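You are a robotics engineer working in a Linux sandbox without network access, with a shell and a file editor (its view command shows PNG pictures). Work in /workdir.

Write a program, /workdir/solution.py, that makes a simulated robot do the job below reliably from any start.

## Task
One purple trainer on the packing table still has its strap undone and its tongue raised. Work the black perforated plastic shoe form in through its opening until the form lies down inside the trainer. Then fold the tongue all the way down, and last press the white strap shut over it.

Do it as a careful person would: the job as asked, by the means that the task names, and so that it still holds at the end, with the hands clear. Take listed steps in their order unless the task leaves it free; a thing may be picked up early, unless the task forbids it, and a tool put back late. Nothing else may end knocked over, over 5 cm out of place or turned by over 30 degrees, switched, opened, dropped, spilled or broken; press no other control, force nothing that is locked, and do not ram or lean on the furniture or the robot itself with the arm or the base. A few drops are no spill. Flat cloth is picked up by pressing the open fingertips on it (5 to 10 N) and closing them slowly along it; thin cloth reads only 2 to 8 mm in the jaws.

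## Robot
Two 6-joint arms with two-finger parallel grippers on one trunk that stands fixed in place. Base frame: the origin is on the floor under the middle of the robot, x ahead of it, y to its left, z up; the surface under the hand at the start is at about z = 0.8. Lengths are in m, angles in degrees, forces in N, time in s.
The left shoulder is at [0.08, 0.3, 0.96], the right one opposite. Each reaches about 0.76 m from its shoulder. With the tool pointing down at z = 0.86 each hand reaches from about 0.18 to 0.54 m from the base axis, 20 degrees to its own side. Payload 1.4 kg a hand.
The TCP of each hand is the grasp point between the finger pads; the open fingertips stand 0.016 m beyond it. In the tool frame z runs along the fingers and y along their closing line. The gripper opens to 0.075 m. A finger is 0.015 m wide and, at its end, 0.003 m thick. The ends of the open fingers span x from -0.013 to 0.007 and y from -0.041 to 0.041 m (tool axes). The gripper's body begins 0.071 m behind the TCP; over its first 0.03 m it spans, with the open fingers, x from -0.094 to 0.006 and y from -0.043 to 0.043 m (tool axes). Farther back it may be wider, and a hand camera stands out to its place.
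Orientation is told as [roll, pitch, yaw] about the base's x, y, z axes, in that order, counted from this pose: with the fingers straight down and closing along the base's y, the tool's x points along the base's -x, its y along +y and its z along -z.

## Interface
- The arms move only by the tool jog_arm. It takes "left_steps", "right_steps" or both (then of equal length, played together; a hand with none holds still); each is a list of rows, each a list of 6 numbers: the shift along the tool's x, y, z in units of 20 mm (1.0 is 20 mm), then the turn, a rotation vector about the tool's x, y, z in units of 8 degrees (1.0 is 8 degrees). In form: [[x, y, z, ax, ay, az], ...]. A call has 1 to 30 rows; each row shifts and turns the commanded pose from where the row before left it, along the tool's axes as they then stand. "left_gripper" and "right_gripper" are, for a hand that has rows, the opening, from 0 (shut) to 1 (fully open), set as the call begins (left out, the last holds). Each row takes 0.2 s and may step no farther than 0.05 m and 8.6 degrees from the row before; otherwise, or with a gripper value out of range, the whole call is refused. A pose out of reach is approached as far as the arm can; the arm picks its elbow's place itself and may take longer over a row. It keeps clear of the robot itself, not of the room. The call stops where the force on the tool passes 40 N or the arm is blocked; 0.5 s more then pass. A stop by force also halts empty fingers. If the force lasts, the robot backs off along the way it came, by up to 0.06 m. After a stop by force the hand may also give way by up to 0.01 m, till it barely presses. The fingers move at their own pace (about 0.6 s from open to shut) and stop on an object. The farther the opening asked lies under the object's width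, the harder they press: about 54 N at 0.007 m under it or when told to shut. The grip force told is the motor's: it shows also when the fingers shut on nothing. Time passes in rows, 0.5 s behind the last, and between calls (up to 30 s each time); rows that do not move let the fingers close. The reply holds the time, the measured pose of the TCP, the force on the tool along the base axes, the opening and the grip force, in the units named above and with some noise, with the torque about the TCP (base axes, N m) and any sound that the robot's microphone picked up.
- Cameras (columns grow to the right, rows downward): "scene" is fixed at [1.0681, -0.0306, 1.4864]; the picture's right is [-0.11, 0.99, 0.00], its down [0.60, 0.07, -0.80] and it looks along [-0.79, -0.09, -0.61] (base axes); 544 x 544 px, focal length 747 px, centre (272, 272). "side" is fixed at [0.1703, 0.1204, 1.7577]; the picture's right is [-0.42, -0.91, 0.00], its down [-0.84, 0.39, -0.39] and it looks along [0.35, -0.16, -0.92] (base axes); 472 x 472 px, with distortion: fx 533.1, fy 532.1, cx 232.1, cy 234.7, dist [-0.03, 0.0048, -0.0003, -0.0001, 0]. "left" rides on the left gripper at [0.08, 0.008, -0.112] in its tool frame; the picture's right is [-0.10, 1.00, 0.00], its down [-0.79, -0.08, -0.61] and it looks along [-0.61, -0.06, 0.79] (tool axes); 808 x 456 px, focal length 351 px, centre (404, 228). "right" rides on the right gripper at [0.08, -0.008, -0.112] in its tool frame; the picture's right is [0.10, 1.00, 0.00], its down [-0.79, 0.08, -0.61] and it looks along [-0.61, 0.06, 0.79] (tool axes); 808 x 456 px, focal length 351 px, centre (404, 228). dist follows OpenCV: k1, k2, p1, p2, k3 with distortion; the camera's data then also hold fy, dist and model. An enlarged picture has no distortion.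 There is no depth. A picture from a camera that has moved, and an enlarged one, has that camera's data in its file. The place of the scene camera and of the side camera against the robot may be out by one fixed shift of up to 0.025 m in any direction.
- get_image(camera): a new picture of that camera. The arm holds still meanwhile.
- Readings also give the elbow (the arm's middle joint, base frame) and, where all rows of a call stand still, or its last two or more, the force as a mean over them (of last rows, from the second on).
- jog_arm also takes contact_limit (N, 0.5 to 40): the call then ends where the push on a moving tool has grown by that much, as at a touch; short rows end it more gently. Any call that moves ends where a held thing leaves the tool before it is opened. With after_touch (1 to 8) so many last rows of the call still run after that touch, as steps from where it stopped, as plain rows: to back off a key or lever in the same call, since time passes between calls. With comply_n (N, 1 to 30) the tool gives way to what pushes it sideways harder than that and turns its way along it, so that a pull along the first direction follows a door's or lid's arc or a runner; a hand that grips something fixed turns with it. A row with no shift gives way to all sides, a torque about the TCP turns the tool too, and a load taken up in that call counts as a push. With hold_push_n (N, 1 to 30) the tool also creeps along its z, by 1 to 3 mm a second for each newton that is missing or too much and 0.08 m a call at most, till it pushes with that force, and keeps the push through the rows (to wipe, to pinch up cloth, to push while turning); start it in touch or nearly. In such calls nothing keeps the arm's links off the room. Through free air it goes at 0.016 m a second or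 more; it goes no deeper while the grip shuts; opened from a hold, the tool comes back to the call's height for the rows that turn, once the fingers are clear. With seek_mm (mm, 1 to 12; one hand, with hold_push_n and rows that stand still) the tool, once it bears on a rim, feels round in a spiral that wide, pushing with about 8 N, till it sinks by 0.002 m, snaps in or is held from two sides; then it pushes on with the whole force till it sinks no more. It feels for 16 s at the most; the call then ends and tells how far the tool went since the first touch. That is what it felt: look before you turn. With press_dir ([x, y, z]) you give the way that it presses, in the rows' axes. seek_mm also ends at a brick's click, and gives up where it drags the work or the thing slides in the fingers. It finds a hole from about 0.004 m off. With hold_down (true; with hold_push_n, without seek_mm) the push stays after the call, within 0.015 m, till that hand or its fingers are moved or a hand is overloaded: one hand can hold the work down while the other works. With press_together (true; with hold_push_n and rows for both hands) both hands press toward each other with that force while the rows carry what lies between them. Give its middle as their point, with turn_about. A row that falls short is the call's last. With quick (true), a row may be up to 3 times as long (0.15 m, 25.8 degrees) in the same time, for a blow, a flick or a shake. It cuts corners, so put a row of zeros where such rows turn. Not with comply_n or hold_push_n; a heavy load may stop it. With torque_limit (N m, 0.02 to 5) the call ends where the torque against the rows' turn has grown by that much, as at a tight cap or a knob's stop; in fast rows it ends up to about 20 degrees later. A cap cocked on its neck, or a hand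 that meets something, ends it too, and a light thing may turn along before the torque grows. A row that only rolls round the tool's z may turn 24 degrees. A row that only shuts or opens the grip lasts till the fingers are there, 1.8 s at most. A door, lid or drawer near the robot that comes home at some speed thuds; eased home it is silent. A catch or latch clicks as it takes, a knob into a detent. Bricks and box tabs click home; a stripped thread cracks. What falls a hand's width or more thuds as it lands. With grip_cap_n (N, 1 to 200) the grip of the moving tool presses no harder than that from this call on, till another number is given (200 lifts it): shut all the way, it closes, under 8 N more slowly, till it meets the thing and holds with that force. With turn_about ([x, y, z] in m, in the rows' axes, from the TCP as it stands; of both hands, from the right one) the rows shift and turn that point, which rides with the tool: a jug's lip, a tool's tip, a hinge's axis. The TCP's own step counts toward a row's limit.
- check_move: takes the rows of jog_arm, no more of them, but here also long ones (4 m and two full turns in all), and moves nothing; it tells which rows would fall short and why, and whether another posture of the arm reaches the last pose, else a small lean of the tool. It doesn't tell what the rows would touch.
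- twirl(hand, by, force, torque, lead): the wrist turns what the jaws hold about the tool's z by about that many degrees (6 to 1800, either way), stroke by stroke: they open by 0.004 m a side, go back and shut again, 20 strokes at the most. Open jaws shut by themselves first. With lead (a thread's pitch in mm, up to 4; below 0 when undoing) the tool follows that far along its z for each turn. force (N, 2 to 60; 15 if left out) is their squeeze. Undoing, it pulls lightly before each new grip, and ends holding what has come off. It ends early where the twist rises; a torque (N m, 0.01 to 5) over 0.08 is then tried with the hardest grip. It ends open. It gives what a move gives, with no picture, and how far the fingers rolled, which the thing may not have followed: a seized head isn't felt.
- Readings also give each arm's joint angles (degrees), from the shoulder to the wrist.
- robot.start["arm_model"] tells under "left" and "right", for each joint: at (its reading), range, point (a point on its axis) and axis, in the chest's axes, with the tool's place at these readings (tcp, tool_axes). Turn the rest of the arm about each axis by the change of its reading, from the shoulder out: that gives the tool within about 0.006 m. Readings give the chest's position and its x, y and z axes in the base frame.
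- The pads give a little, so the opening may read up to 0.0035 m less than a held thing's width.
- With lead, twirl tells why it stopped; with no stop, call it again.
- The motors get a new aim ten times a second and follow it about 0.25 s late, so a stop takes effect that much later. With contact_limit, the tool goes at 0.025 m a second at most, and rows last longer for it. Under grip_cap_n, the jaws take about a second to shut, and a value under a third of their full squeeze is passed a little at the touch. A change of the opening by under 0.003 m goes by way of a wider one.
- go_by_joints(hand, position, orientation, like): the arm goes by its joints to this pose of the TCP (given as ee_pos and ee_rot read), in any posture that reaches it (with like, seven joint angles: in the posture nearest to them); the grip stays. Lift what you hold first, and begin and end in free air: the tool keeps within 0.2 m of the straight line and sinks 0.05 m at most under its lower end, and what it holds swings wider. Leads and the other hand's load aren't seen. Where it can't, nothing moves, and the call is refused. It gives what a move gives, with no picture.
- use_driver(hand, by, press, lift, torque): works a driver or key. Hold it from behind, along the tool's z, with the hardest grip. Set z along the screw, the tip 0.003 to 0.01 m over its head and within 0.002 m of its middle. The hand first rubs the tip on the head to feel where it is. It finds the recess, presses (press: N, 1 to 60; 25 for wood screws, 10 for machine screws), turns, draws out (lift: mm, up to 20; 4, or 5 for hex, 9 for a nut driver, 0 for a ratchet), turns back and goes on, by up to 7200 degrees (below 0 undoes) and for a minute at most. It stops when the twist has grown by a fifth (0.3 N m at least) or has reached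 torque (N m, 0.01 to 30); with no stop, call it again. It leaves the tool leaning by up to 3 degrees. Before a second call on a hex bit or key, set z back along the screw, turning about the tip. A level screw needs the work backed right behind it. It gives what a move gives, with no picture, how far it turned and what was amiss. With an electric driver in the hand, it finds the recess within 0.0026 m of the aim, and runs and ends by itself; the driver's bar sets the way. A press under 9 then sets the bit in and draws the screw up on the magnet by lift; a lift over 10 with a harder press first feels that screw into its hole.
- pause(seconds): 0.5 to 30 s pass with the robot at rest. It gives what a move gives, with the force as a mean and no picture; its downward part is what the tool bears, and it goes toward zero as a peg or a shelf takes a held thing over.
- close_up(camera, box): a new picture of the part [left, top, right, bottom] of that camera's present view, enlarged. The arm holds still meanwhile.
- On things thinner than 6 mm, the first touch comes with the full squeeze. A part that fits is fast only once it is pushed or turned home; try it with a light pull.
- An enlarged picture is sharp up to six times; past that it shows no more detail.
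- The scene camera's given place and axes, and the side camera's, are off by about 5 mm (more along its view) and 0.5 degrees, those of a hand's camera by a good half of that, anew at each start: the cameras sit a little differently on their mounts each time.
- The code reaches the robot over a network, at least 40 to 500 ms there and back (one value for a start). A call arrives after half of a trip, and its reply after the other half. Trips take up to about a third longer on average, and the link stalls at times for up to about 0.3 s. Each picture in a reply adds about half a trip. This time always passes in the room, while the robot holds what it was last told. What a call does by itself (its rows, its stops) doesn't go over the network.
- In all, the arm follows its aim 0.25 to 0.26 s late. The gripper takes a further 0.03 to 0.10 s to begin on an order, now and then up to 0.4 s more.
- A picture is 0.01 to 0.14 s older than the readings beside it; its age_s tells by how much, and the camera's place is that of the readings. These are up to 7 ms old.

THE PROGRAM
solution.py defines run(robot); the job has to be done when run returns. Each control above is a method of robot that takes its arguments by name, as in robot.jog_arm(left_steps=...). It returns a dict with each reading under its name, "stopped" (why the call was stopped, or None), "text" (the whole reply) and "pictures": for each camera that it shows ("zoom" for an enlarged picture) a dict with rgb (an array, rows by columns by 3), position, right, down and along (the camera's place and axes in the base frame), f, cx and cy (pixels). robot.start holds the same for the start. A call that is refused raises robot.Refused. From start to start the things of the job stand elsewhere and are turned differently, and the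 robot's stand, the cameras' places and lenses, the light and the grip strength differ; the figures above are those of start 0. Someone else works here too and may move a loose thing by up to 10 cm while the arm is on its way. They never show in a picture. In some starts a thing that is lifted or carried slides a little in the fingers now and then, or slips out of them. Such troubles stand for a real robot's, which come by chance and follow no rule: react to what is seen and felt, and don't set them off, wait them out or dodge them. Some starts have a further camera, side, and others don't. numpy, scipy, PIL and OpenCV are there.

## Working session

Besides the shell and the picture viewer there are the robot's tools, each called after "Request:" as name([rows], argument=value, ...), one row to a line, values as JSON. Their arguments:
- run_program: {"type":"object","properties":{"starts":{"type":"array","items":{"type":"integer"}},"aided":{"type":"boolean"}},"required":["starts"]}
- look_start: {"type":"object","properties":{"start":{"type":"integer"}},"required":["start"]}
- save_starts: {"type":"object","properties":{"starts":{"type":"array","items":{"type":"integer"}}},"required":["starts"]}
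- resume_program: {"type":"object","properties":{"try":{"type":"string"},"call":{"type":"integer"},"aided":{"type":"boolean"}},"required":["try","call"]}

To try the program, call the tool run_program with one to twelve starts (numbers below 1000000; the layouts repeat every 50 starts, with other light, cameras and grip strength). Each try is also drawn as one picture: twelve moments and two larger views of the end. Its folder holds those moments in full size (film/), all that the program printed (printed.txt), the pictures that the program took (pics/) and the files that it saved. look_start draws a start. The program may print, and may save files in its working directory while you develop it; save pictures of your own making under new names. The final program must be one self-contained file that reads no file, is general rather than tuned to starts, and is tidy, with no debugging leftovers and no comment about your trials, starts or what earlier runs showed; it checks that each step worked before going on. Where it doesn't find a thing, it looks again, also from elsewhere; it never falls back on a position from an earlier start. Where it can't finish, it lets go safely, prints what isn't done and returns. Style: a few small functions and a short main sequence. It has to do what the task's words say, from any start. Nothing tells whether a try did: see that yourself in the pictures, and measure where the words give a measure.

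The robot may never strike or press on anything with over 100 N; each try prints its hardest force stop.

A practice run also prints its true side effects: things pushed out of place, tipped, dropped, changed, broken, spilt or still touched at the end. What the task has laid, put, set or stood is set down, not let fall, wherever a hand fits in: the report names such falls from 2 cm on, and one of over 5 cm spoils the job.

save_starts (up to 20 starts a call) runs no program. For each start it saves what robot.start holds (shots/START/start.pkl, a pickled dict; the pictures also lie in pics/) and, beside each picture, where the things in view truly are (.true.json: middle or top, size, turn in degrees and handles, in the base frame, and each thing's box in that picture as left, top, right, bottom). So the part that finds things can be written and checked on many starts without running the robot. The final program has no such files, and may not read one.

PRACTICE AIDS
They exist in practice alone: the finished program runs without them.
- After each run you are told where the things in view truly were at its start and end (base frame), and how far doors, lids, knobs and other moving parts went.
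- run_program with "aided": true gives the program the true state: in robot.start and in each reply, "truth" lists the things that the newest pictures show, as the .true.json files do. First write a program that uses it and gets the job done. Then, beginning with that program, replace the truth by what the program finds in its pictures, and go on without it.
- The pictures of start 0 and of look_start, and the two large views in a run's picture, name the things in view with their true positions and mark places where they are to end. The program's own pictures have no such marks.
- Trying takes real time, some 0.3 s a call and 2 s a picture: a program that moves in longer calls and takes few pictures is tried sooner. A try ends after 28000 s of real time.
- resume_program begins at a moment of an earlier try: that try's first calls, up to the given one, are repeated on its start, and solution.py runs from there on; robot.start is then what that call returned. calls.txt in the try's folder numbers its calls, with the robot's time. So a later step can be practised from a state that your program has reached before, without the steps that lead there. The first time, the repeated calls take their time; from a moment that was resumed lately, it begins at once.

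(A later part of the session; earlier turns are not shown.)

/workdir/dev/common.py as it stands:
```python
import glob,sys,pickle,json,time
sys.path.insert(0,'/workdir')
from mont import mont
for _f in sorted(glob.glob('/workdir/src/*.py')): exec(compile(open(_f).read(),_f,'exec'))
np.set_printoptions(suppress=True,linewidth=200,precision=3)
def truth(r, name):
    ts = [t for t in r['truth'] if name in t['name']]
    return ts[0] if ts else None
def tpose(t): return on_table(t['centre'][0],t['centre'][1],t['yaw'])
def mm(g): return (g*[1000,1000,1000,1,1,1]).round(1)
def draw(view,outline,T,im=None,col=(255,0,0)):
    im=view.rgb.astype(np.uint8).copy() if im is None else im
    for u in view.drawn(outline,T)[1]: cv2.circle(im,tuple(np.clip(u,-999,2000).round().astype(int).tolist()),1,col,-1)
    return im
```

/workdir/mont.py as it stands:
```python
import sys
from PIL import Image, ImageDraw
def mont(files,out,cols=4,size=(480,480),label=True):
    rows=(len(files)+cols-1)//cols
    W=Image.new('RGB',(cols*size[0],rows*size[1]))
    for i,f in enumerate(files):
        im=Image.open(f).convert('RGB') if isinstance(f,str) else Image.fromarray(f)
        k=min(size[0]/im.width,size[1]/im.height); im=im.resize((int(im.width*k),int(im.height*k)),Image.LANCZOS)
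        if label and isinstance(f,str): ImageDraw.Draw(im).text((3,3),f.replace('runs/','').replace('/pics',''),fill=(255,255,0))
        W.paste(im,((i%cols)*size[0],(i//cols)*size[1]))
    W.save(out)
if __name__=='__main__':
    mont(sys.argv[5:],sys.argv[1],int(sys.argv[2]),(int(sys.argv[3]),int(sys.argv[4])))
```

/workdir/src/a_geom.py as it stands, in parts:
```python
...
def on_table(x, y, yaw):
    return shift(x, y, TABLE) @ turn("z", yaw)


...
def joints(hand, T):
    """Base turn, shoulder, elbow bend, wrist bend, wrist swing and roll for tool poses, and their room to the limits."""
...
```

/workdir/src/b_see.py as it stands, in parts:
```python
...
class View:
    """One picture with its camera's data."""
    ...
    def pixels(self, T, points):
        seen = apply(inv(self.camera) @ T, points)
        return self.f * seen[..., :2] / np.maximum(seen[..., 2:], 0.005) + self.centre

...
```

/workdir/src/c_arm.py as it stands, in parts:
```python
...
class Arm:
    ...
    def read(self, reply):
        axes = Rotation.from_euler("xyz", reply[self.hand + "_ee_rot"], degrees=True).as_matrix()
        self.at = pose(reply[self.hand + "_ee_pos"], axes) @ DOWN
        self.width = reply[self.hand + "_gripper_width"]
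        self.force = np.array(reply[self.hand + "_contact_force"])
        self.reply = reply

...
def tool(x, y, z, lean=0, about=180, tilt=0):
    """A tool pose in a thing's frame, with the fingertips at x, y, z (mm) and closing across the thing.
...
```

View /workdir/pics/a.png

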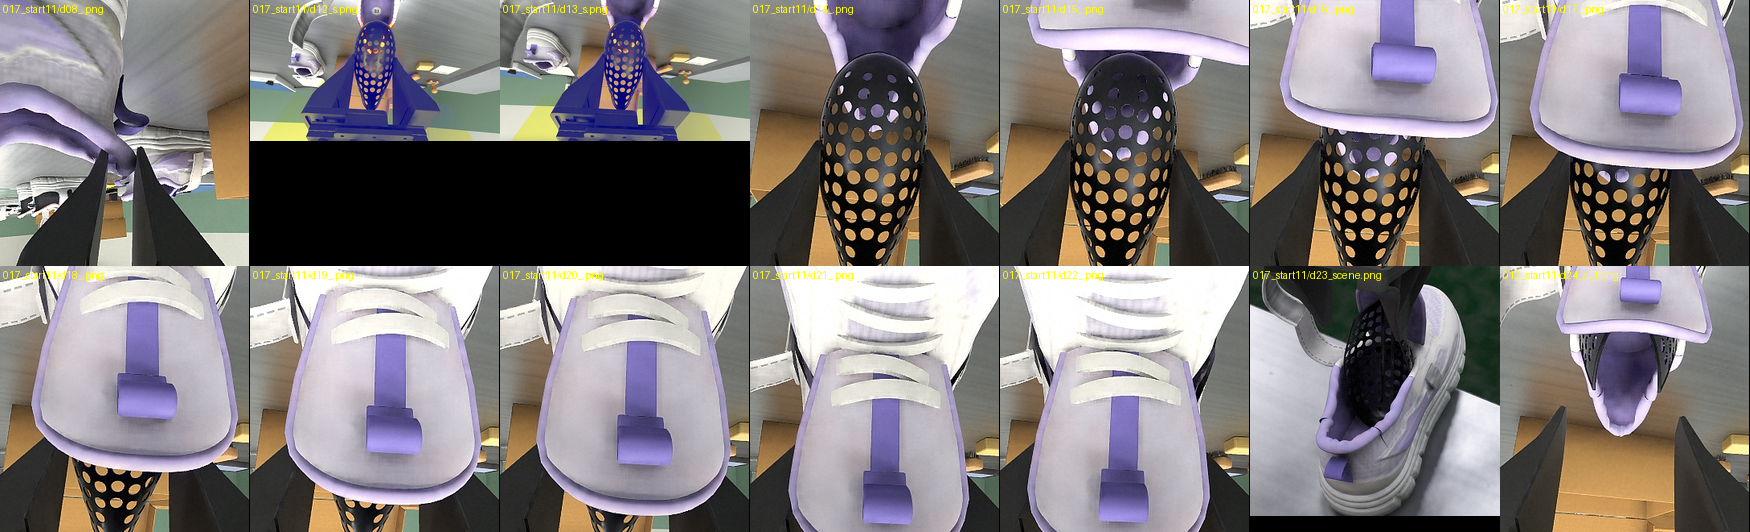

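```bash
cd /workdir; python3 - <<'E'
exec(open('/workdir/dev/common.py').read())
Ts=np.array([tool(0,-65,150,12,0),tool(0,-58,135,3,0),tool(0,-27,90,-2,0),tool(0,-20,55,20,0),tool(0,65,125,15,0),tool(45,3,60,20,0)])
for c in ((.5,-.2),(.52,-.22),(.49,-.22)):
  print(c)
  for yaw in range(-195,46,30): print(yaw,joints('right',on_table(*c,yaw)@Ts)[1].round())
ims=[]
for st in (3,7,16,1):
    s,out=pickle.load(open(f'runs/004_start{st}/z.pkl','rb'))
    for n,c,o in out:
        t=truth(o,'left trainer')
        if t and n=='full' and c=='side':
            v=View(o['pictures'][c]); u=v.pixels(tpose(t),[0,0,.05]).astype(int); ims.append(o['pictures'][c]['rgb'][max(u[1]-70,0):u[1]+70,max(u[0]-70,0):u[0]+70])
im=cv2.imread('runs/007_start11/d04_s.png')[...,::-1]; ims.append(im[230:380,170:320].copy())
mont(ims,'pics/a.png',5,(350,350))
E
```

```text
(0.5, -0.2)
-195 [-23.  -4.   3.  -6.   2.  -7.]
-165 [-6.  2. 13. 19.  6. 26.]
-135 [10.  7. 10. 35.  7. 40.]
-105 [19. 10.  7. 47. -1. 47.]
-75 [22. 11.  6. 51. -5. 46.]
-45 [18. 10.  7. 46.  0. 38.]
-15 [ 8.  6. 10. 33.  7. 23.]
15 [-9.  1. 14. 16.  5.  4.]
45 [-24.  -7.  -2. -10.   2. -17.]
(0.52, -0.22)
-195 [-29. -14.   6.  -3.  -1.  -3.]
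-165 [-11.  -2.   9.  17.   1.  25.]
-135 [ 9.  4.  5. 35. -5. 39.]
-105 [ 18.   7.   1.  46. -16.  46.]
-75 [ 21.   8.   0.  49. -19.  44.]
-45 [ 16.   6.   2.  43. -13.  33.]
-15 [ 4.  2.  6. 29. -4. 16.]
15 [-20.  -5.  11.  11.   1.  -9.]
45 [-38. -17.  -5. -13.  -2. -18.]
(0.49, -0.22)
-195 [-24.  -1.   5.  -4.   5.  -4.]
-165 [-0.  6. 16. 22.  9. 29.]
-135 [13. 10. 13. 38. 12. 42.]
-105 [21. 12. 10. 49. 11. 49.]
-75 [24. 13. 10. 52.  8. 48.]
-45 [19. 12. 11. 47. 12. 39.]
-15 [ 9.  9. 13. 34. 11. 25.]
15 [-5.  4. 17. 17.  8.  8.]
45 [-24.  -9.  -4. -13.  -0.  -7.]
```

View /workdir/pics/a.png

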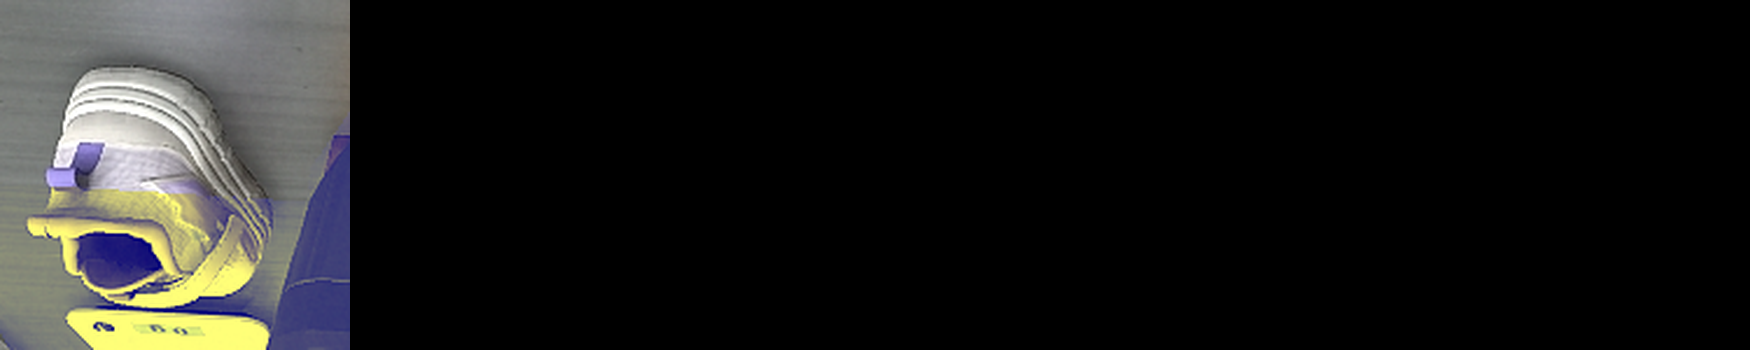

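```bash
cd /workdir && ls && ls src dev && wc -l src/*.py dev/*.py && cat mk.sh last.sh
```

```text
__pycache__
dev
last.sh
mk.sh
mont.py
pics
runs
shots
solution.py
src
start0
summ.py
dev:
common.py
dbg.py
e1.py
e2.py
e3.py
e4.py
e5.py
e6.py
e7.py
e8.py
fitform.py
fitshoe.py
kin.py
ortho.py
shoe.pkl
t1.py
t2.py
t3.py
t4.py
vis.py

src:
a_geom.py
b_see.py
c_arm.py
d_plan.py
  122 src/a_geom.py
  168 src/b_see.py
   99 src/c_arm.py
   44 src/d_plan.py
   14 dev/common.py
   57 dev/dbg.py
   43 dev/e1.py
   54 dev/e2.py
   39 dev/e3.py
   24 dev/e4.py
   10 dev/e5.py
   27 dev/e6.py
   14 dev/e7.py
   40 dev/e8.py
   75 dev/fitform.py
   66 dev/fitshoe.py
   98 dev/kin.py
   23 dev/ortho.py
   17 dev/t1.py
   19 dev/t2.py
   17 dev/t3.py
   16 dev/t4.py
   16 dev/vis.py
 1102 total
#!/bin/bash
cat /workdir/src/*.py /workdir/dev/dbg.py "$@" > /workdir/solution.py
python3 -m py_compile /workdir/solution.py
#!/bin/bash
d=$(ls -d /workdir/runs/* | tail -1); cat $d/log.txt | sed 's/array//g'; f=$(ls $d/d*.png 2>/dev/null| tail -${1:-14}); [ -n "$f" ] && cd /workdir && python3 mont.py pics/a.png 7 250 266 $(echo $f | sed 's#/workdir/##g')
```

```bash
cd /workdir && cat src/a_geom.py src/b_see.py
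```

```text
"""Put the shoe form into the open trainer, fold its tongue down and press its strap shut."""
import cv2
import numpy as np
from numpy.linalg import inv, norm
from scipy.interpolate import CubicSpline, PchipInterpolator
from scipy.ndimage import gaussian_filter1d
from scipy.spatial.transform import Rotation

TABLE = 0.8
SIDE = {"left": 1.0, "right": -1.0}


class Unfinished(Exception):
    """A step that cannot be completed."""


# ---------------------------------------------------------------- poses (4 x 4 matrices)

def pose(place=(0, 0, 0), axes=np.eye(3)):
    place, axes = np.asarray(place, float), np.asarray(axes)
    T = np.zeros(np.broadcast_shapes(place.shape[:-1], axes.shape[:-2]) + (4, 4))
    T[..., :3, :3], T[..., :3, 3], T[..., 3, 3] = axes, place, 1
    return T


def shift(x=0.0, y=0.0, z=0.0):
    return pose(np.stack(np.broadcast_arrays(x, y, z), -1))


def spin(vector):
    vector = np.asarray(vector, float)
    axes = Rotation.from_rotvec(vector.reshape(-1, 3), degrees=True).as_matrix()
    return pose(axes=axes.reshape(vector.shape[:-1] + (3, 3)))


def turn(axis, degrees):
    return spin(np.multiply.outer(degrees, np.eye(3)["xyz".index(axis)]))


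def apply(T, points):
    points = np.asarray(points, float)
    moved = np.atleast_2d(points) @ np.swapaxes(T[..., :3, :3], -1, -2) + T[..., None, :3, 3]
    return moved if points.ndim > 1 else moved[..., 0, :]


def unit(v):
    return v / (norm(v, axis=-1, keepdims=True) + 1e-12)


def wrap(degrees):
    return (degrees + 180) % 360 - 180


def yaw_of(T):
    return np.degrees(np.arctan2(-T[..., 0, 1], T[..., 1, 1]))


def on_table(x, y, yaw):
    return shift(x, y, TABLE) @ turn("z", yaw)


def flat(T):
    return on_table(T[0, 3], T[1, 3], yaw_of(T))


def gap(A, B):
    """Shift (m) and rotation vector (degrees), in base axes, that lead from pose A to pose B."""
    return np.r_[B[:3, 3] - A[:3, 3], Rotation.from_matrix(B[:3, :3] @ A[:3, :3].T).as_rotvec(degrees=True)]


def nudge(T, by):
    return pose(T[:3, 3] + by[:3], (spin(by[3:]) @ T)[:3, :3])


def stepped(poses, step, degrees):
    """The poses, with as many between them as keep each step within these limits."""
    line = [poses[0]]
    for A, B in zip(poses, poses[1:]):
        way = gap(A, B)
        count = int(max(norm(way[:3]) / step, norm(way[3:]) / degrees)) + 1
        line += [nudge(A, way * k / count) for k in range(1, count + 1)]
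    return np.array(line)


# ---------------------------------------------------------------- the arm's kinematics

DOWN = np.diag([-1.0, 1.0, -1.0, 1.0])
UPPER_ARM, FOREARM, WRIST = 0.264, 0.2523, 0.074
WRIST_CENTRE = (-0.0441, 0.0, -0.1662)  # tool frame
JOINT_LOW = np.array([-120, -88, 0, -74.2, -88, -118])
JOINT_HIGH = np.array([120, 118, 161, 101.7, 88, 118])


def shoulder(hand):
    return np.array([0.06, 0.3 * SIDE[hand], 0.96])


def joints(hand, T):
    """Base turn, shoulder, elbow bend, wrist bend, wrist swing and roll for tool poses, and their room to the limits."""
    w = apply(T, WRIST_CENTRE) - shoulder(hand)
    yaw = np.arctan2(w[..., 1], w[..., 0])
    c, s = np.cos(yaw)[..., None], np.sin(yaw)[..., None]
    outward, sideways = c * T[..., 0, :3] + s * T[..., 1, :3], c * T[..., 1, :3] - s * T[..., 0, :3]
    lean = np.arctan2(outward[..., 2], -T[..., 2, 2])
    r = np.hypot(w[..., 0], w[..., 1]) - 0.02 - WRIST * np.sin(lean)
    h = w[..., 2] + WRIST * np.cos(lean)
    bend = np.arccos(np.clip((r * r + h * h - UPPER_ARM ** 2 - FOREARM ** 2) / (2 * UPPER_ARM * FOREARM), -1, 1))
    raised = np.arctan2(r, h) - np.arctan2(FOREARM * np.sin(bend), UPPER_ARM + FOREARM * np.cos(bend))
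    q = np.degrees(np.stack([yaw, raised, bend, np.pi - lean - raised - bend, np.arcsin(np.clip(sideways[..., 2], -1, 1)),
                             np.arctan2(-sideways[..., 0], sideways[..., 1])], -1))
    room = np.minimum(q - JOINT_LOW, JOINT_HIGH - q)
    room[..., 2] = np.minimum(1000 * (UPPER_ARM + FOREARM - np.hypot(r, h)), JOINT_HIGH[2] - q[..., 2])
    return q, room.min(-1)


def tool_poses(hand, q):
    yaw, raised, bend, wrist, swing, roll = np.moveaxis(q, -1, 0)
    return (pose(shoulder(hand)) @ turn("z", yaw) @ shift(x=0.02) @ turn("y", raised) @ shift(z=UPPER_ARM)
            @ turn("y", bend) @ shift(z=FOREARM) @ turn("y", wrist - 180) @ shift(z=-WRIST)
            @ turn("x", swing) @ turn("z", roll) @ DOWN @ inv(pose(WRIST_CENTRE)))


# ---------------------------------------------------------------- shapes (mm; x right, y to the toe, z up from the sole)

COLLAR = [(-27.2, -27.6, 84.9), (-26, -40.3, 80.2), (-24.5, -54, 75), (-21.2, -68.6, 79), (-18.4, -82.1, 85.2),
          (-14.1, -95.6, 91.6), (-7.2, -103.4, 96.7), (0, -105.8, 98.4)]
THROAT = [(27.7, -21.9, 84), (26.5, -8.3, 77.7), (23.1, 5.2, 71.9), (16.5, 18.2, 67.9), (8.1, 25.3, 66.5), (0, 27.5, 67)]
TONGUE = [(22.4, 25.1, 72.1), (25.6, 25.4, 89.9), (27.5, 27, 110.8), (23.6, 32.1, 124.9), (12.5, 42.1, 133), (0, 45.5, 135.3)]
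TONGUE_HINGE, TONGUE_RAISED = (0, 0.030, 0.066), 75
FORM_SECTIONS = [(-53.5, 16.1, 36.2), (-35, 21.9, 33.5), (-18, 26.5, 31), (0, 27.5, 27), (18, 27.2, 23),  # y, half width, height
                 (33.3, 24, 19.3), (43.4, 19, 15.3), (50.5, 10.5, 10.4), (53.5, 3, 2)]


def piping(half, count):
    """Points and tangents along a mirrored curve."""
    knots = np.r_[half, np.multiply(half, [-1, 1, 1])[-2::-1]] / 1000
    curve, at = CubicSpline(np.arange(len(knots)), knots), np.linspace(0, len(knots) - 1, count)
    return curve(at), curve(at, 1)


def form_shell():
    y, width, height = PchipInterpolator(np.arange(9), FORM_SECTIONS)(np.linspace(0, 8, 25)).T[..., None]
    arc = np.linspace(0, np.pi, 21)
    across = np.sign(np.cos(arc)) * abs(np.cos(arc)) ** np.interp(y, [-53, 0], [1, 0.5])
    return np.stack(np.broadcast_arrays(width * across, y, height * np.sin(arc) ** 1.55), -1).reshape(-1, 3) / 1000


PIPINGS = piping(COLLAR, 56), piping(THROAT, 28), piping(TONGUE, 32)
SHELL = form_shell()


def tongue_at(angle):
    return pose(TONGUE_HINGE) @ turn("x", TONGUE_RAISED - angle) @ inv(pose(TONGUE_HINGE))


def flatten(points, eye, centre):
    """The points as a camera at eye that looks at centre would see them."""
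    along = unit(centre - eye)
    return ((points - eye) @ np.linalg.svd(along[None])[2][1:].T / ((points - eye) @ along)[:, None]).astype(np.float32)


def trainer_outline(eye, tongue=TONGUE_RAISED):
    """The edges of the trainer's piping as seen from eye: points, outward directions, and how tint and light fall there."""
    (collar, collar_way), (throat, throat_way), (flap, flap_way) = PIPINGS
    folded = tongue_at(tongue)
    flap, flap_way = apply(folded, flap), flap_way @ folded[:3, :3].T
    line = np.r_[collar, collar, throat, flap]
    part = np.repeat(np.arange(4), [len(collar), len(collar), len(throat), len(flap)])
    out = unit(np.cross(np.r_[collar_way, collar_way, throat_way, flap_way], eye - line))
    out[part == 3] *= np.sign(((flap - flap.mean(0)) * out[part == 3]).sum(1))[:, None]
    padding = np.interp(line[:, 1], [-0.106, -0.1, -0.056, -0.034], [6, 4.7, 4.6, 2.5]) - 2.2 * out[:, 2]
    points = line + np.choose(part, [3.9, -padding, -2.2, 1.5])[:, None] / 1000 * out
    seen = flatten(points, eye, flap.mean(0))
    cover = cv2.convexHull(np.r_[seen[part == 3], flatten(np.array([TONGUE_HINGE]), eye, flap.mean(0))])
    behind = norm(points - eye, axis=1) > norm(flap - eye, axis=1).min()
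    clear = (part == 3) | ~behind | [cv2.pointPolygonTest(cover, spot.tolist(), False) < 0 for spot in seen]
    clear |= apply(inv(folded), eye)[1] < 0.025
    return points[clear], out[clear], np.array([(0.8, 0.6), (0.2, -0.8), (0.2, -0.8), (0.8, 0.6)])[part[clear]]


def form_outline(eye, count=72):
    """The form's silhouette as seen from eye: points, and directions away from it."""
    seen = flatten(SHELL, eye, SHELL.mean(0))
    corners = cv2.convexHull(seen, returnPoints=False)[:, 0]
    corners = np.r_[corners, corners[0]]
    length = np.r_[0, np.cumsum(norm(np.diff(seen[corners], axis=0), axis=1))]
    at = np.linspace(0, length[-1], count, endpoint=False)
    line = np.stack([np.interp(at, length, c) for c in SHELL[corners].T], -1)
    out = unit(np.cross(np.diff(SHELL[corners], axis=0)[np.searchsorted(length, at, "right") - 1], eye - line))
    return line, out * np.sign(((line - SHELL.mean(0)) * out).sum(1))[:, None], np.ones((count, 1))


# ---------------------------------------------------------------- seeing

class View:
    """One picture with its camera's data."""

    def __init__(self, picture):
        self.rgb = picture["rgb"].astype(np.float32)
        self.camera = pose(picture["position"], np.c_[picture["right"], picture["down"], picture["along"]])
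        self.f, self.centre = picture["f"], np.array([picture["cx"], picture["cy"]]) - 0.5
        self.hidden = np.zeros(self.rgb.shape[:2], np.uint8)

    def pixels(self, T, points):
        seen = apply(inv(self.camera) @ T, points)
        return self.f * seen[..., :2] / np.maximum(seen[..., 2:], 0.005) + self.centre

    def eye(self, T):
        return apply(inv(T), self.camera[:3, 3])

    def scale(self, T):
        """Pixels to the metre at T."""
        return self.f / apply(inv(self.camera), T[:3, 3])[2]

    def hide(self, T, points, margin=7):
        hull = cv2.convexHull(self.pixels(T, points).round().astype(np.int32))
        cv2.fillPoly(self.hidden, [hull], 1)
        cv2.polylines(self.hidden, [hull], True, 1, 2 * margin)

    def purple(self):
        """Purple tint and lightness."""
        smooth = cv2.GaussianBlur(self.rgb, (0, 0), 0.8)
        tint = np.clip(np.log(smooth + 12) @ np.float32([0.5, -1, 0.5]), 0.02, 0.22) / 0.2
        return np.where(self.hidden, np.nan, [tint, 2 * np.log(smooth[..., 1] + 60)])

    def black(self, T):
        """Darkness, with light spots of the size of the form's holes at T filled in."""
        size = int(0.008 * self.scale(T)) | 1
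        light = cv2.GaussianBlur(self.rgb.max(2), (0, 0), 0.7)
        light = cv2.morphologyEx(light, cv2.MORPH_OPEN, cv2.getStructuringElement(cv2.MORPH_ELLIPSE, (size, size)))
        return np.where(self.hidden, np.nan, [-2 * np.log(light + 60)])

    def drawn(self, outline, T):
        points, out, falls = outline(self.eye(T))
        at = self.pixels(T, points)
        return points, at, unit(self.pixels(T, points + 1e-4 * out) - at), falls.T


def sample(shade, spots):
    return np.array([cv2.remap(layer, spots.astype(np.float32), None, cv2.INTER_LINEAR, borderValue=np.nan) for layer in shade])


def slide(view, shade, outline, T, reach, level=False):
    """Slide the outline over the picture by up to reach (m); the best score, and the pose that goes with it."""
    points, at, out, falls = view.drawn(outline, T)
    step = max(1.0, 0.002 * view.scale(T))
    steps = np.arange(-reach * view.scale(T), reach * view.scale(T), step)
    offsets = np.stack(np.meshgrid(steps, steps), -1).reshape(-1, 1, 2)
    inside, outside = (sample(shade, at + side * step * out + offsets) for side in (-1.2, 1.2))
    scores = np.nan_to_num(np.minimum(np.maximum(falls[:, None] * (inside - outside), 0).sum(0) / 0.6, 1), nan=0.2).mean(1)
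    middle = apply(T, points.mean(0))
    spot = view.pixels(T, points.mean(0)) + offsets[scores.argmax(), 0]
    ray = view.camera[:3, :3] @ np.r_[(spot - view.centre) / view.f, 1]
    plane = np.eye(3)[2] if level else view.camera[:3, 2]
    found = view.camera[:3, 3] + ray * ((middle - view.camera[:3, 3]) @ plane) / (ray @ plane)
    return scores.max(), pose(found - middle) @ T


def edges(shade, at, out, falls, reach):
    """Offset (px) and strength of the steepest fall in shade near each outline point; NaN where it is hidden."""
    steps = np.arange(-reach - 3, reach + 3.1, 0.5)
    profile = sample(shade, at[:, None] + steps[:, None] * out[:, None])
    fall = np.nan_to_num(np.maximum(-8 * falls[..., None] * gaussian_filter1d(profile, 2.0, order=1), 0).sum(0))
    best = (fall * np.exp(-0.5 * (steps / reach) ** 2))[:, 1:-1].argmax(1) + 1
    a, b, c = (fall[np.arange(len(at)), best + k] for k in (-1, 0, 1))
    offset = steps[best] + 0.5 * np.clip(0.5 * (a - c) / (a - 2 * b + c - 1e-9), -1, 1)
    return offset, b + 0 * profile[0, :, len(steps) // 2]


def snap(view, shade, outline, T, prior, spread):
    """Pull the outline onto the picture's edges; the share of it that lies on an edge, and the pose.

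    spread tells how far the pose may differ from prior: x, y, z in m, then turns about them in degrees.
    """
    probes = np.diag([1e-4] * 3 + [1e-2] * 3)
    for width in (0.005, 0.004, 0.003, 0.003, 0.002, 0.002, 0.0015, 0.0015):
        reach = max(2.0, width * view.scale(T))
        points, at, out, falls = view.drawn(outline, T)
        offset, strength = edges(shade, at, out, falls, reach)
        trust = np.clip((np.nan_to_num(strength) - 0.1) / 0.4, 0, 1)
        slopes = np.stack([((view.pixels(nudge(T, p), points) - at) * out).sum(1) / p.sum() for p in probes], 1) * spread
        change = np.zeros(6)
        for _ in range(4):
            weight = trust / (1 + ((offset - slopes @ change) / (0.3 * reach)) ** 2) / 4
            change = np.linalg.solve(slopes.T * weight @ slopes + np.eye(6), slopes.T * weight @ offset + gap(T, prior) / spread)
        T = nudge(T, change * spread)
    hits = (abs(offset - slopes @ change) < 0.6 * reach) & (trust > 0.1)
    return hits.sum() / max(np.isfinite(strength).sum(), 0.4 * len(at)), T
```

```bash
cd /workdir && cat src/c_arm.py src/d_plan.py
```

```text
# ---------------------------------------------------------------- moving

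FINGER = np.array([(-9, 0, 16), (6, 0, 16), (6, 3, 16), (-9, 3, 16), (6, 8, -12), (6, 0, -58), (6, 25, -52),
                   (-94, 0, -48), (-94, 25, -52)]) / 1000  # tool frame, y counted from the pad
RAIL = np.array([(x, y, z) for x in (-0.094, 0.006) for y in (-0.063, 0.063) for z in (-0.058, -0.1)])
HAND = np.r_[[(x, y * (21 - z / 4), z) for z in range(-48, 17, 8) for x in np.linspace(6, z - 26, 6) for y in (-1, 0, 1)],
             np.mgrid[-94:7:10, -45:46:15, -152:-51:20].reshape(3, -1).T,  # body
             np.mgrid[10:101:15, -24:25:16, -135:-99:35].reshape(3, -1).T] / 1000  # camera
CLEAR = TABLE + 0.2
FRICTION_LAG = np.array([0.2, 0.62, 0.33, 0.28, 0.25, 0.24])  # degrees by which each joint trails its command
GRAVITY_LAG = np.array([0, -0.15, 0, 0, 0, 0])
OPEN = 0.075


class Arm:
    """One arm: at is the pose that it reads, aim the pose last asked of it and sent the command that went with that."""

    def __init__(self, robot, hand):
        self.robot, self.hand = robot, hand
        self.read(robot.start)
        self.aim = self.sent = self.at
        self.camera = inv(self.at) @ View(robot.start["pictures"][hand]).camera

    def read(self, reply):
        axes = Rotation.from_euler("xyz", reply[self.hand + "_ee_rot"], degrees=True).as_matrix()
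        self.at = pose(reply[self.hand + "_ee_pos"], axes) @ DOWN
        self.width = reply[self.hand + "_gripper_width"]
        self.force = np.array(reply[self.hand + "_contact_force"])
        self.reply = reply

    def send(self, rows, grip, **options):
        """Play the rows; False if the arm was stopped on the way."""
        if grip is not None:
            options[self.hand + "_gripper"] = float(np.clip(grip / OPEN, 0, 1))
        for first in range(0, len(rows), 30):
            self.read(self.robot.jog_arm(**{self.hand + "_steps": rows[first:first + 30].tolist()}, **options))
            if self.reply["stopped"]:
                self.aim = self.sent = self.at
                return False
        return True

    def follow(self, poses, grip=None, step=0.035, friction=FRICTION_LAG, **options):
        """Go through the poses in straight lines, each joint led by as much as it trails."""
        q, room = joints(self.hand, stepped([self.at, *poses], step, 6.5))
        if room[1:].min() < -1:
            raise Unfinished("a place is out of the arm's reach")
        heading, line = np.zeros(6), [self.sent]
        for before, after in zip(q, q[1:]):
            heading = np.clip(heading + (after - before) / 0.12, -1, 1)
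            line.append(tool_poses(self.hand, np.clip(after + heading * friction + GRAVITY_LAG, JOINT_LOW, JOINT_HIGH)))
        self.aim, self.sent = poses[-1], line[-1]
        line = stepped(line, 0.049, 8.5)
        return self.send(np.array([gap(np.eye(4), T) for T in inv(line[:-1]) @ line[1:]]) / ([0.02] * 3 + [8] * 3), grip, **options)

    def reach(self, T, grip=None, step=0.035):
        """Go straight to T, and correct by the friction that the joints have shown."""
        if self.follow([T], grip, step) and norm(gap(self.at, T)[:3]) > 0.0015:
            lag = abs(joints(self.hand, self.sent)[0] - joints(self.hand, self.at)[0] - GRAVITY_LAG)
            self.follow([T], friction=np.clip(lag, 0.6 * FRICTION_LAG, 2 * FRICTION_LAG))

    def travel(self, T, grip=None, pace=6):
        """Go up, across above everything on the table, and down to T."""
        here, there = joints(self.hand, self.at)[0], joints(self.hand, T)[0]
        q = np.linspace(here, there, int(norm(there - here) / 15) + 2)
        for _ in range(4):
            q[:, 1] -= 110 * np.maximum(CLEAR - apply(tool_poses(self.hand, q), HAND)[..., 2].min(1), 0)
        q = np.r_[[here], q, [there]]
        length = np.r_[0, np.cumsum(norm(np.diff(q, axis=0) * [2, 2, 2, 1, 1, 1], axis=1))]
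        at = np.linspace(0, length[-1], int(length[-1] / pace) + 2)[1:]
        return self.follow(tool_poses(self.hand, np.stack([np.interp(at, length, c) for c in q.T], -1)), grip)

    def above(self, T, height):
        """T, lifted by about this height by the shoulder alone."""
        return tool_poses(self.hand, joints(self.hand, T)[0] - [0, 115 * height, 0, 0, 0, 0])

    def grip(self, width, **options):
        return self.send(np.zeros((2, 6)), width, **options)

    def look(self):
        view = View(self.robot.get_image(camera=self.hand)["pictures"][self.hand])
        self.at = view.camera @ inv(self.camera)
        for side in (-1, 1):
            view.hide(self.at, (FINGER + [0, self.width / 2, 0]) * [1, side, 1])
        view.hide(self.at, RAIL)
        return view

    def park(self):
        self.travel(tool_poses(self.hand, np.array([40 * SIDE[self.hand], -10, 95, 80, 0, 0])))


def tool(x, y, z, lean=0, about=180, tilt=0):
    """A tool pose in a thing's frame, with the fingertips at x, y, z (mm) and closing across the thing.

    The fingers lean away from the hand's camera, which is at the thing's back (about 0) or front (180); tilt is sideways.
    """
    return (shift(x / 1000, y / 1000, z / 1000) @ turn("z", about) @ turn("y", tilt) @ turn("x", lean)
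            @ turn("z", 90) @ DOWN @ shift(0.002, 0, -0.016))


# ---------------------------------------------------------------- choosing grips

TRAINER_BOX = ((-55, -125, 0), (55, 125, 115))  # mm, with a margin
RAISED_BOXES = (((-32, 24, 0), (32, 58, 130)), ((-96, -16, 60), (-58, 22, 182)))  # tongue, strap
SHUT_BOXES = (((-24, -28, 0), (24, 40, 96)),)


def touches(T, boxes):
    """Whether the hand at the poses T reaches into any of the boxes."""
    points = 1000 * apply(T, HAND)
    return np.any([((points > low) & (points < high)).all(-1).any(-1) for low, high in boxes], 0)


def form_grips():
    """Grips across the form's widest part, and what each costs."""
    lean, about, tilt = np.mgrid[-20:41:10, 0:181:180, -20:21:5].reshape(3, -1)
    height = 8 * abs(np.sin(np.radians(lean))) + 36 * abs(np.sin(np.radians(tilt)))
    return tool(0, 3, height, lean, about, tilt), (lean / 30) ** 2 + (tilt / 5) ** 2


def trainer_grips(boxes):
    """Pinches of the collar, from one side round the heel to the other, and what each costs."""
    lean, about, tilt, at = np.mgrid[0:51:10, 0:181:180, -18:19:6, 0:5].reshape(4, -1)
    x, y, z, facing, dislike = np.array([(-26, -60, 62, 6, 0), (-11, -95, 80, 45, 6), (0, -98, 82, 90, 3),
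                                         (11, -95, 80, 135, 6), (26, -60, 62, 174, 0)])[at].T
    grips = tool(x, y, z, lean, about + facing, tilt)
    free = ~touches(grips, boxes) & ((lean < 45) | (dislike > 0))
    return grips[free], (((lean - 20) / 15) ** 2 + (tilt / 6) ** 2 + dislike)[free]


def plan_carry(hand, start, goal, hub, grips, cost):
    """The grip, and the thing's path, that get it farthest from start toward goal; it is turned at hub."""
    plans = []
    spare = wrap(yaw_of(goal) - yaw_of(start))
    for angle in (spare, spare - np.copysign(360, spare)):
        turning = on_table(hub[0, 3], hub[1, 3], yaw_of(start) + np.linspace(0, angle, 4))
        path = stepped([flat(start), *turning, goal], 0.015, 6)
        room = joints(hand, path @ inv(path[0]) @ start @ grips[:, None])[1]
        good = np.cumprod(room > 8, 1)
        price = 100 * (len(path) - good.sum(1)) + cost + len(path) / 20 + 20 / np.where(good, room, 99).min(1)
        plans += [(price[k], grips[k], path[:good[k].sum()]) for k in np.flatnonzero(good[:, 1])]
    return min(plans, key=lambda plan: plan[0], default=(np.inf, None, None))
```

```bash
cd /workdir && cat dev/dbg.py dev/e8.py dev/common.py
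```

```text
import pickle, time
_log = open('log.txt', 'w')
np.set_printoptions(suppress=True, linewidth=200, precision=3)
def P(*a): print(*a, file=_log, flush=True)
def mm(g): return (g*[1000,1000,1000,1,1,1]).round(1)
def truth(r, name):
    ts = [t for t in r.get('truth',[]) if name in t['name']]
    if len(ts)>1:
        s=[t for t in r['truth'] if 'right trainer' in t['name']]
        if s: ts.sort(key=lambda t:norm(np.subtract(t['centre'],s[0]['centre'])))
    return ts[0] if ts else None
def tpose(t): return on_table(t['centre'][0],t['centre'][1],t['yaw'])
def state(r):
    s,f,t,st=[truth(r,n) for n in ('right trainer','form','tongue','loop strap')]
    o=''
    if s: o+='shoe %s %s t%s'%(s['centre'],s['yaw'],s['tilt'])
    if f and s: o+=' form %s y%.0f t%s %s'%((apply(inv(tpose(s)),f['centre'])*1000).round(),wrap(f['yaw']-s['yaw']),f['tilt'],f['foot_top_z'])
    elif f: o+=' formW %s y%s t%s'%(f['centre'],f['yaw'],f['tilt'])
    for n,k in (('tongue','tg'),('loop strap','st'),('strap end','se'),('outer side','co'),('inner side','ci')):
        t=truth(r,n)
        if t and abs(t['now']-{'tg':75,'st':88,'se':70.4}.get(k,0))>.3: o+=' %s %s'%(k,t['now'])
    return o
_n=[0]
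def zoom(robot,c,cam='scene',rad=.16,name=''):
    if cam not in robot.start['pictures']: return None
    v=View(robot.start['pictures'][cam]); T=pose(c); u=v.pixels(T,[0,0,0]); n=v.rgb.shape[0]; w=min(n,int(2*rad*v.scale(T)))
    a=np.clip(u-w/2,0,n-w).astype(int)
    r=robot.close_up(camera=cam,box=[int(a[0]),int(a[1]),int(a[0])+w,int(a[1])+w])
    save(r['pictures']['zoom']['rgb'],cam+name); return r
def save(im,name=''):
    _n[0]+=1; cv2.imwrite('d%02d_%s.png'%(_n[0],name),np.asarray(im).astype(np.uint8)[...,::-1])
def draw(view,outline,T,im=None,col=(255,0,0)):
    if im is None:
        im=view.rgb.astype(np.uint8).copy(); im[view.hidden>0,2]=120
    for u in view.drawn(outline,T)[1]: cv2.circle(im,tuple(np.clip(u,-999,2000).round().astype(int).tolist()),1,col,-1)
    return im

def rep(a,n):
    P('%.0fs'%a.reply['time_s'],n,'lag',mm(gap(a.aim,a.at))[:3],'w',a.width,'F',a.force.round(),(a.reply['stopped'] or '')[:70],'|',state(a.reply))
def seeform(a,F,F0=None):
    v=a.look(); sh=v.black(F); s,F1=slide(v,sh,form_outline,F,.03); b,F2=snap(v,sh,form_outline,F1,F,np.array([.01,.01,.01,3,3,3]))
    P('form %.2f %.2f'%(s,b),mm(gap(F if F0 is None else F0,F2))); save(draw(v,form_outline,F2),'f'); return F2
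def seeshoe(a,S,S0=None,G=None,tongue=75):
    v=a.look(); ol=lambda e:trainer_outline(e,tongue)
    if G is not None: v.hide(a.at@inv(G),SHELL)
    sh=v.purple(); s,S1=slide(v,sh,ol,S,.03); b,S2=snap(v,sh,ol,S1,S,np.array([.01,.01,.01,3,3,3]))
    P('shoe %.2f %.2f'%(s,b),mm(gap(S if S0 is None else S0,S2))); save(draw(v,ol,S2),'s'); return S2
def seeheld(a,G):
    v=a.look(); H=a.at@inv(G); b,H=snap(v,v.black(H),form_outline,H,H,np.array([.005,.005,.005,5,5,5])); save(draw(v,form_outline,H),'h'); P('held',b,mm(gap(G,inv(H)@a.at)))
def go(a,T,**k):
    a.reach(T,**k)
def arms(robot):
    s=robot.start
    for c in ('scene','side','left','right'):
        if c not in s['pictures']: s['pictures'].update(robot.get_image(camera=c)['pictures'])
    return Arm(robot,'left'),Arm(robot,'right')
def mv(a,T,**k): return a.follow([T],**k)
def now(robot,name):
    for c in ('side','scene'):
        t=truth(robot.get_image(camera=c),name)
        if t: return tpose(t)
def approach(robot,a,name,plan,see,width):
    for _ in range(3):
        A=now(robot,name); _,G,path=plan(A)
        a.travel(a.above(A@G,.05),width)
        if norm(gap(A,now(robot,name))[:3])<.005: break
    B=see(a,A,A); a.reach(a.above(B@G,.03)); B=see(a,B,A)
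    a.follow([a.above(B@G,.018),B@G],step=.005); rep(a,'at '+name)
    return A,B,G,path
def carry(robot,a,name,plan,see,width,cap,lift):
    A,B,G,path=approach(robot,a,name,plan,see,width)
    a.grip(0,grip_cap_n=cap); a.grip(None); rep(a,'gripped'); save(a.look().rgb[:330,250:560])
    G=inv(A)@a.at
    a.follow([*(shift(z=lift)@path@G),path[-1]@G],step=.02); rep(a,'moved'); P(path[-1][:2,3],yaw_of(path[-1])); save(a.look().rgb[:330,250:560])
    a.grip(width); a.park()
def run(robot):
    L,R=arms(robot); L.park(); R.park()
    carry(robot,L,'form',lambda F:min((plan_carry('left',F,on_table(.48,-.045,y),on_table(.5,.12,0),*form_grips()) for y in (22,-138)),key=lambda p:p[0]),seeform,.07,5,.006)
    S=now(robot,'right trainer'); W=on_table(.525,-.235,98+np.clip(wrap(yaw_of(S)-98),-20,20))
    carry(robot,R,'right trainer',lambda S:plan_carry('right',S,W,W,*trainer_grips(RAISED_BOXES)),seeshoe,.036,20,.002)
    G=tool(0,0,1,-15)
    approach(robot,R,'form',lambda F:(0,G,0),seeform,.07)
    R.grip(0,grip_cap_n=8); R.grip(None); rep(R,'gripped')
    S0=now(robot,'right trainer')
    def at(ny,nz,p): return shift(0,ny/1e3,nz/1e3)@turn('x',-p)@shift(y=-.053)@G
    R.travel(S0@tool(0,-35,165,28),pace=4); rep(R,'over')
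    if R.width<.04: return
    seeheld(R,G); S=seeshoe(R,S0,S0,G)
    R.reach(S@at(-42,94,52)); S=seeshoe(R,S,S0,G); R.reach(S@at(-42,94,52))
    for d in (0,20,35,45,55,65,75,85):
        T=at(-42+.616*d,94-.788*d,52)
        ok=R.follow([S@T],step=.004)
        rep(R,(apply(T@inv(G),[0,0,.018])*1000).round()); save(R.look().rgb[:330,250:560])
        if not ok: break
    R.grip(.057); rep(R,'open'); save(R.look().rgb[:330,250:560])
    R.follow([S@tool(0,-25,130,30)],step=.008); rep(R,'out')
    zoom(robot,S0[:3,3]+[.03,0,.07],rad=.1); save(R.look().rgb[:330,250:560],'out')
import glob,sys,pickle,json,time
sys.path.insert(0,'/workdir')
from mont import mont
for _f in sorted(glob.glob('/workdir/src/*.py')): exec(compile(open(_f).read(),_f,'exec'))
np.set_printoptions(suppress=True,linewidth=200,precision=3)
def truth(r, name):
    ts = [t for t in r['truth'] if name in t['name']]
    return ts[0] if ts else None
def tpose(t): return on_table(t['centre'][0],t['centre'][1],t['yaw'])
def mm(g): return (g*[1000,1000,1000,1,1,1]).round(1)
def draw(view,outline,T,im=None,col=(255,0,0)):
    im=view.rgb.astype(np.uint8).copy() if im is None else im
    for u in view.drawn(outline,T)[1]: cv2.circle(im,tuple(np.clip(u,-999,2000).round().astype(int).tolist()),1,col,-1)
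    return im
```

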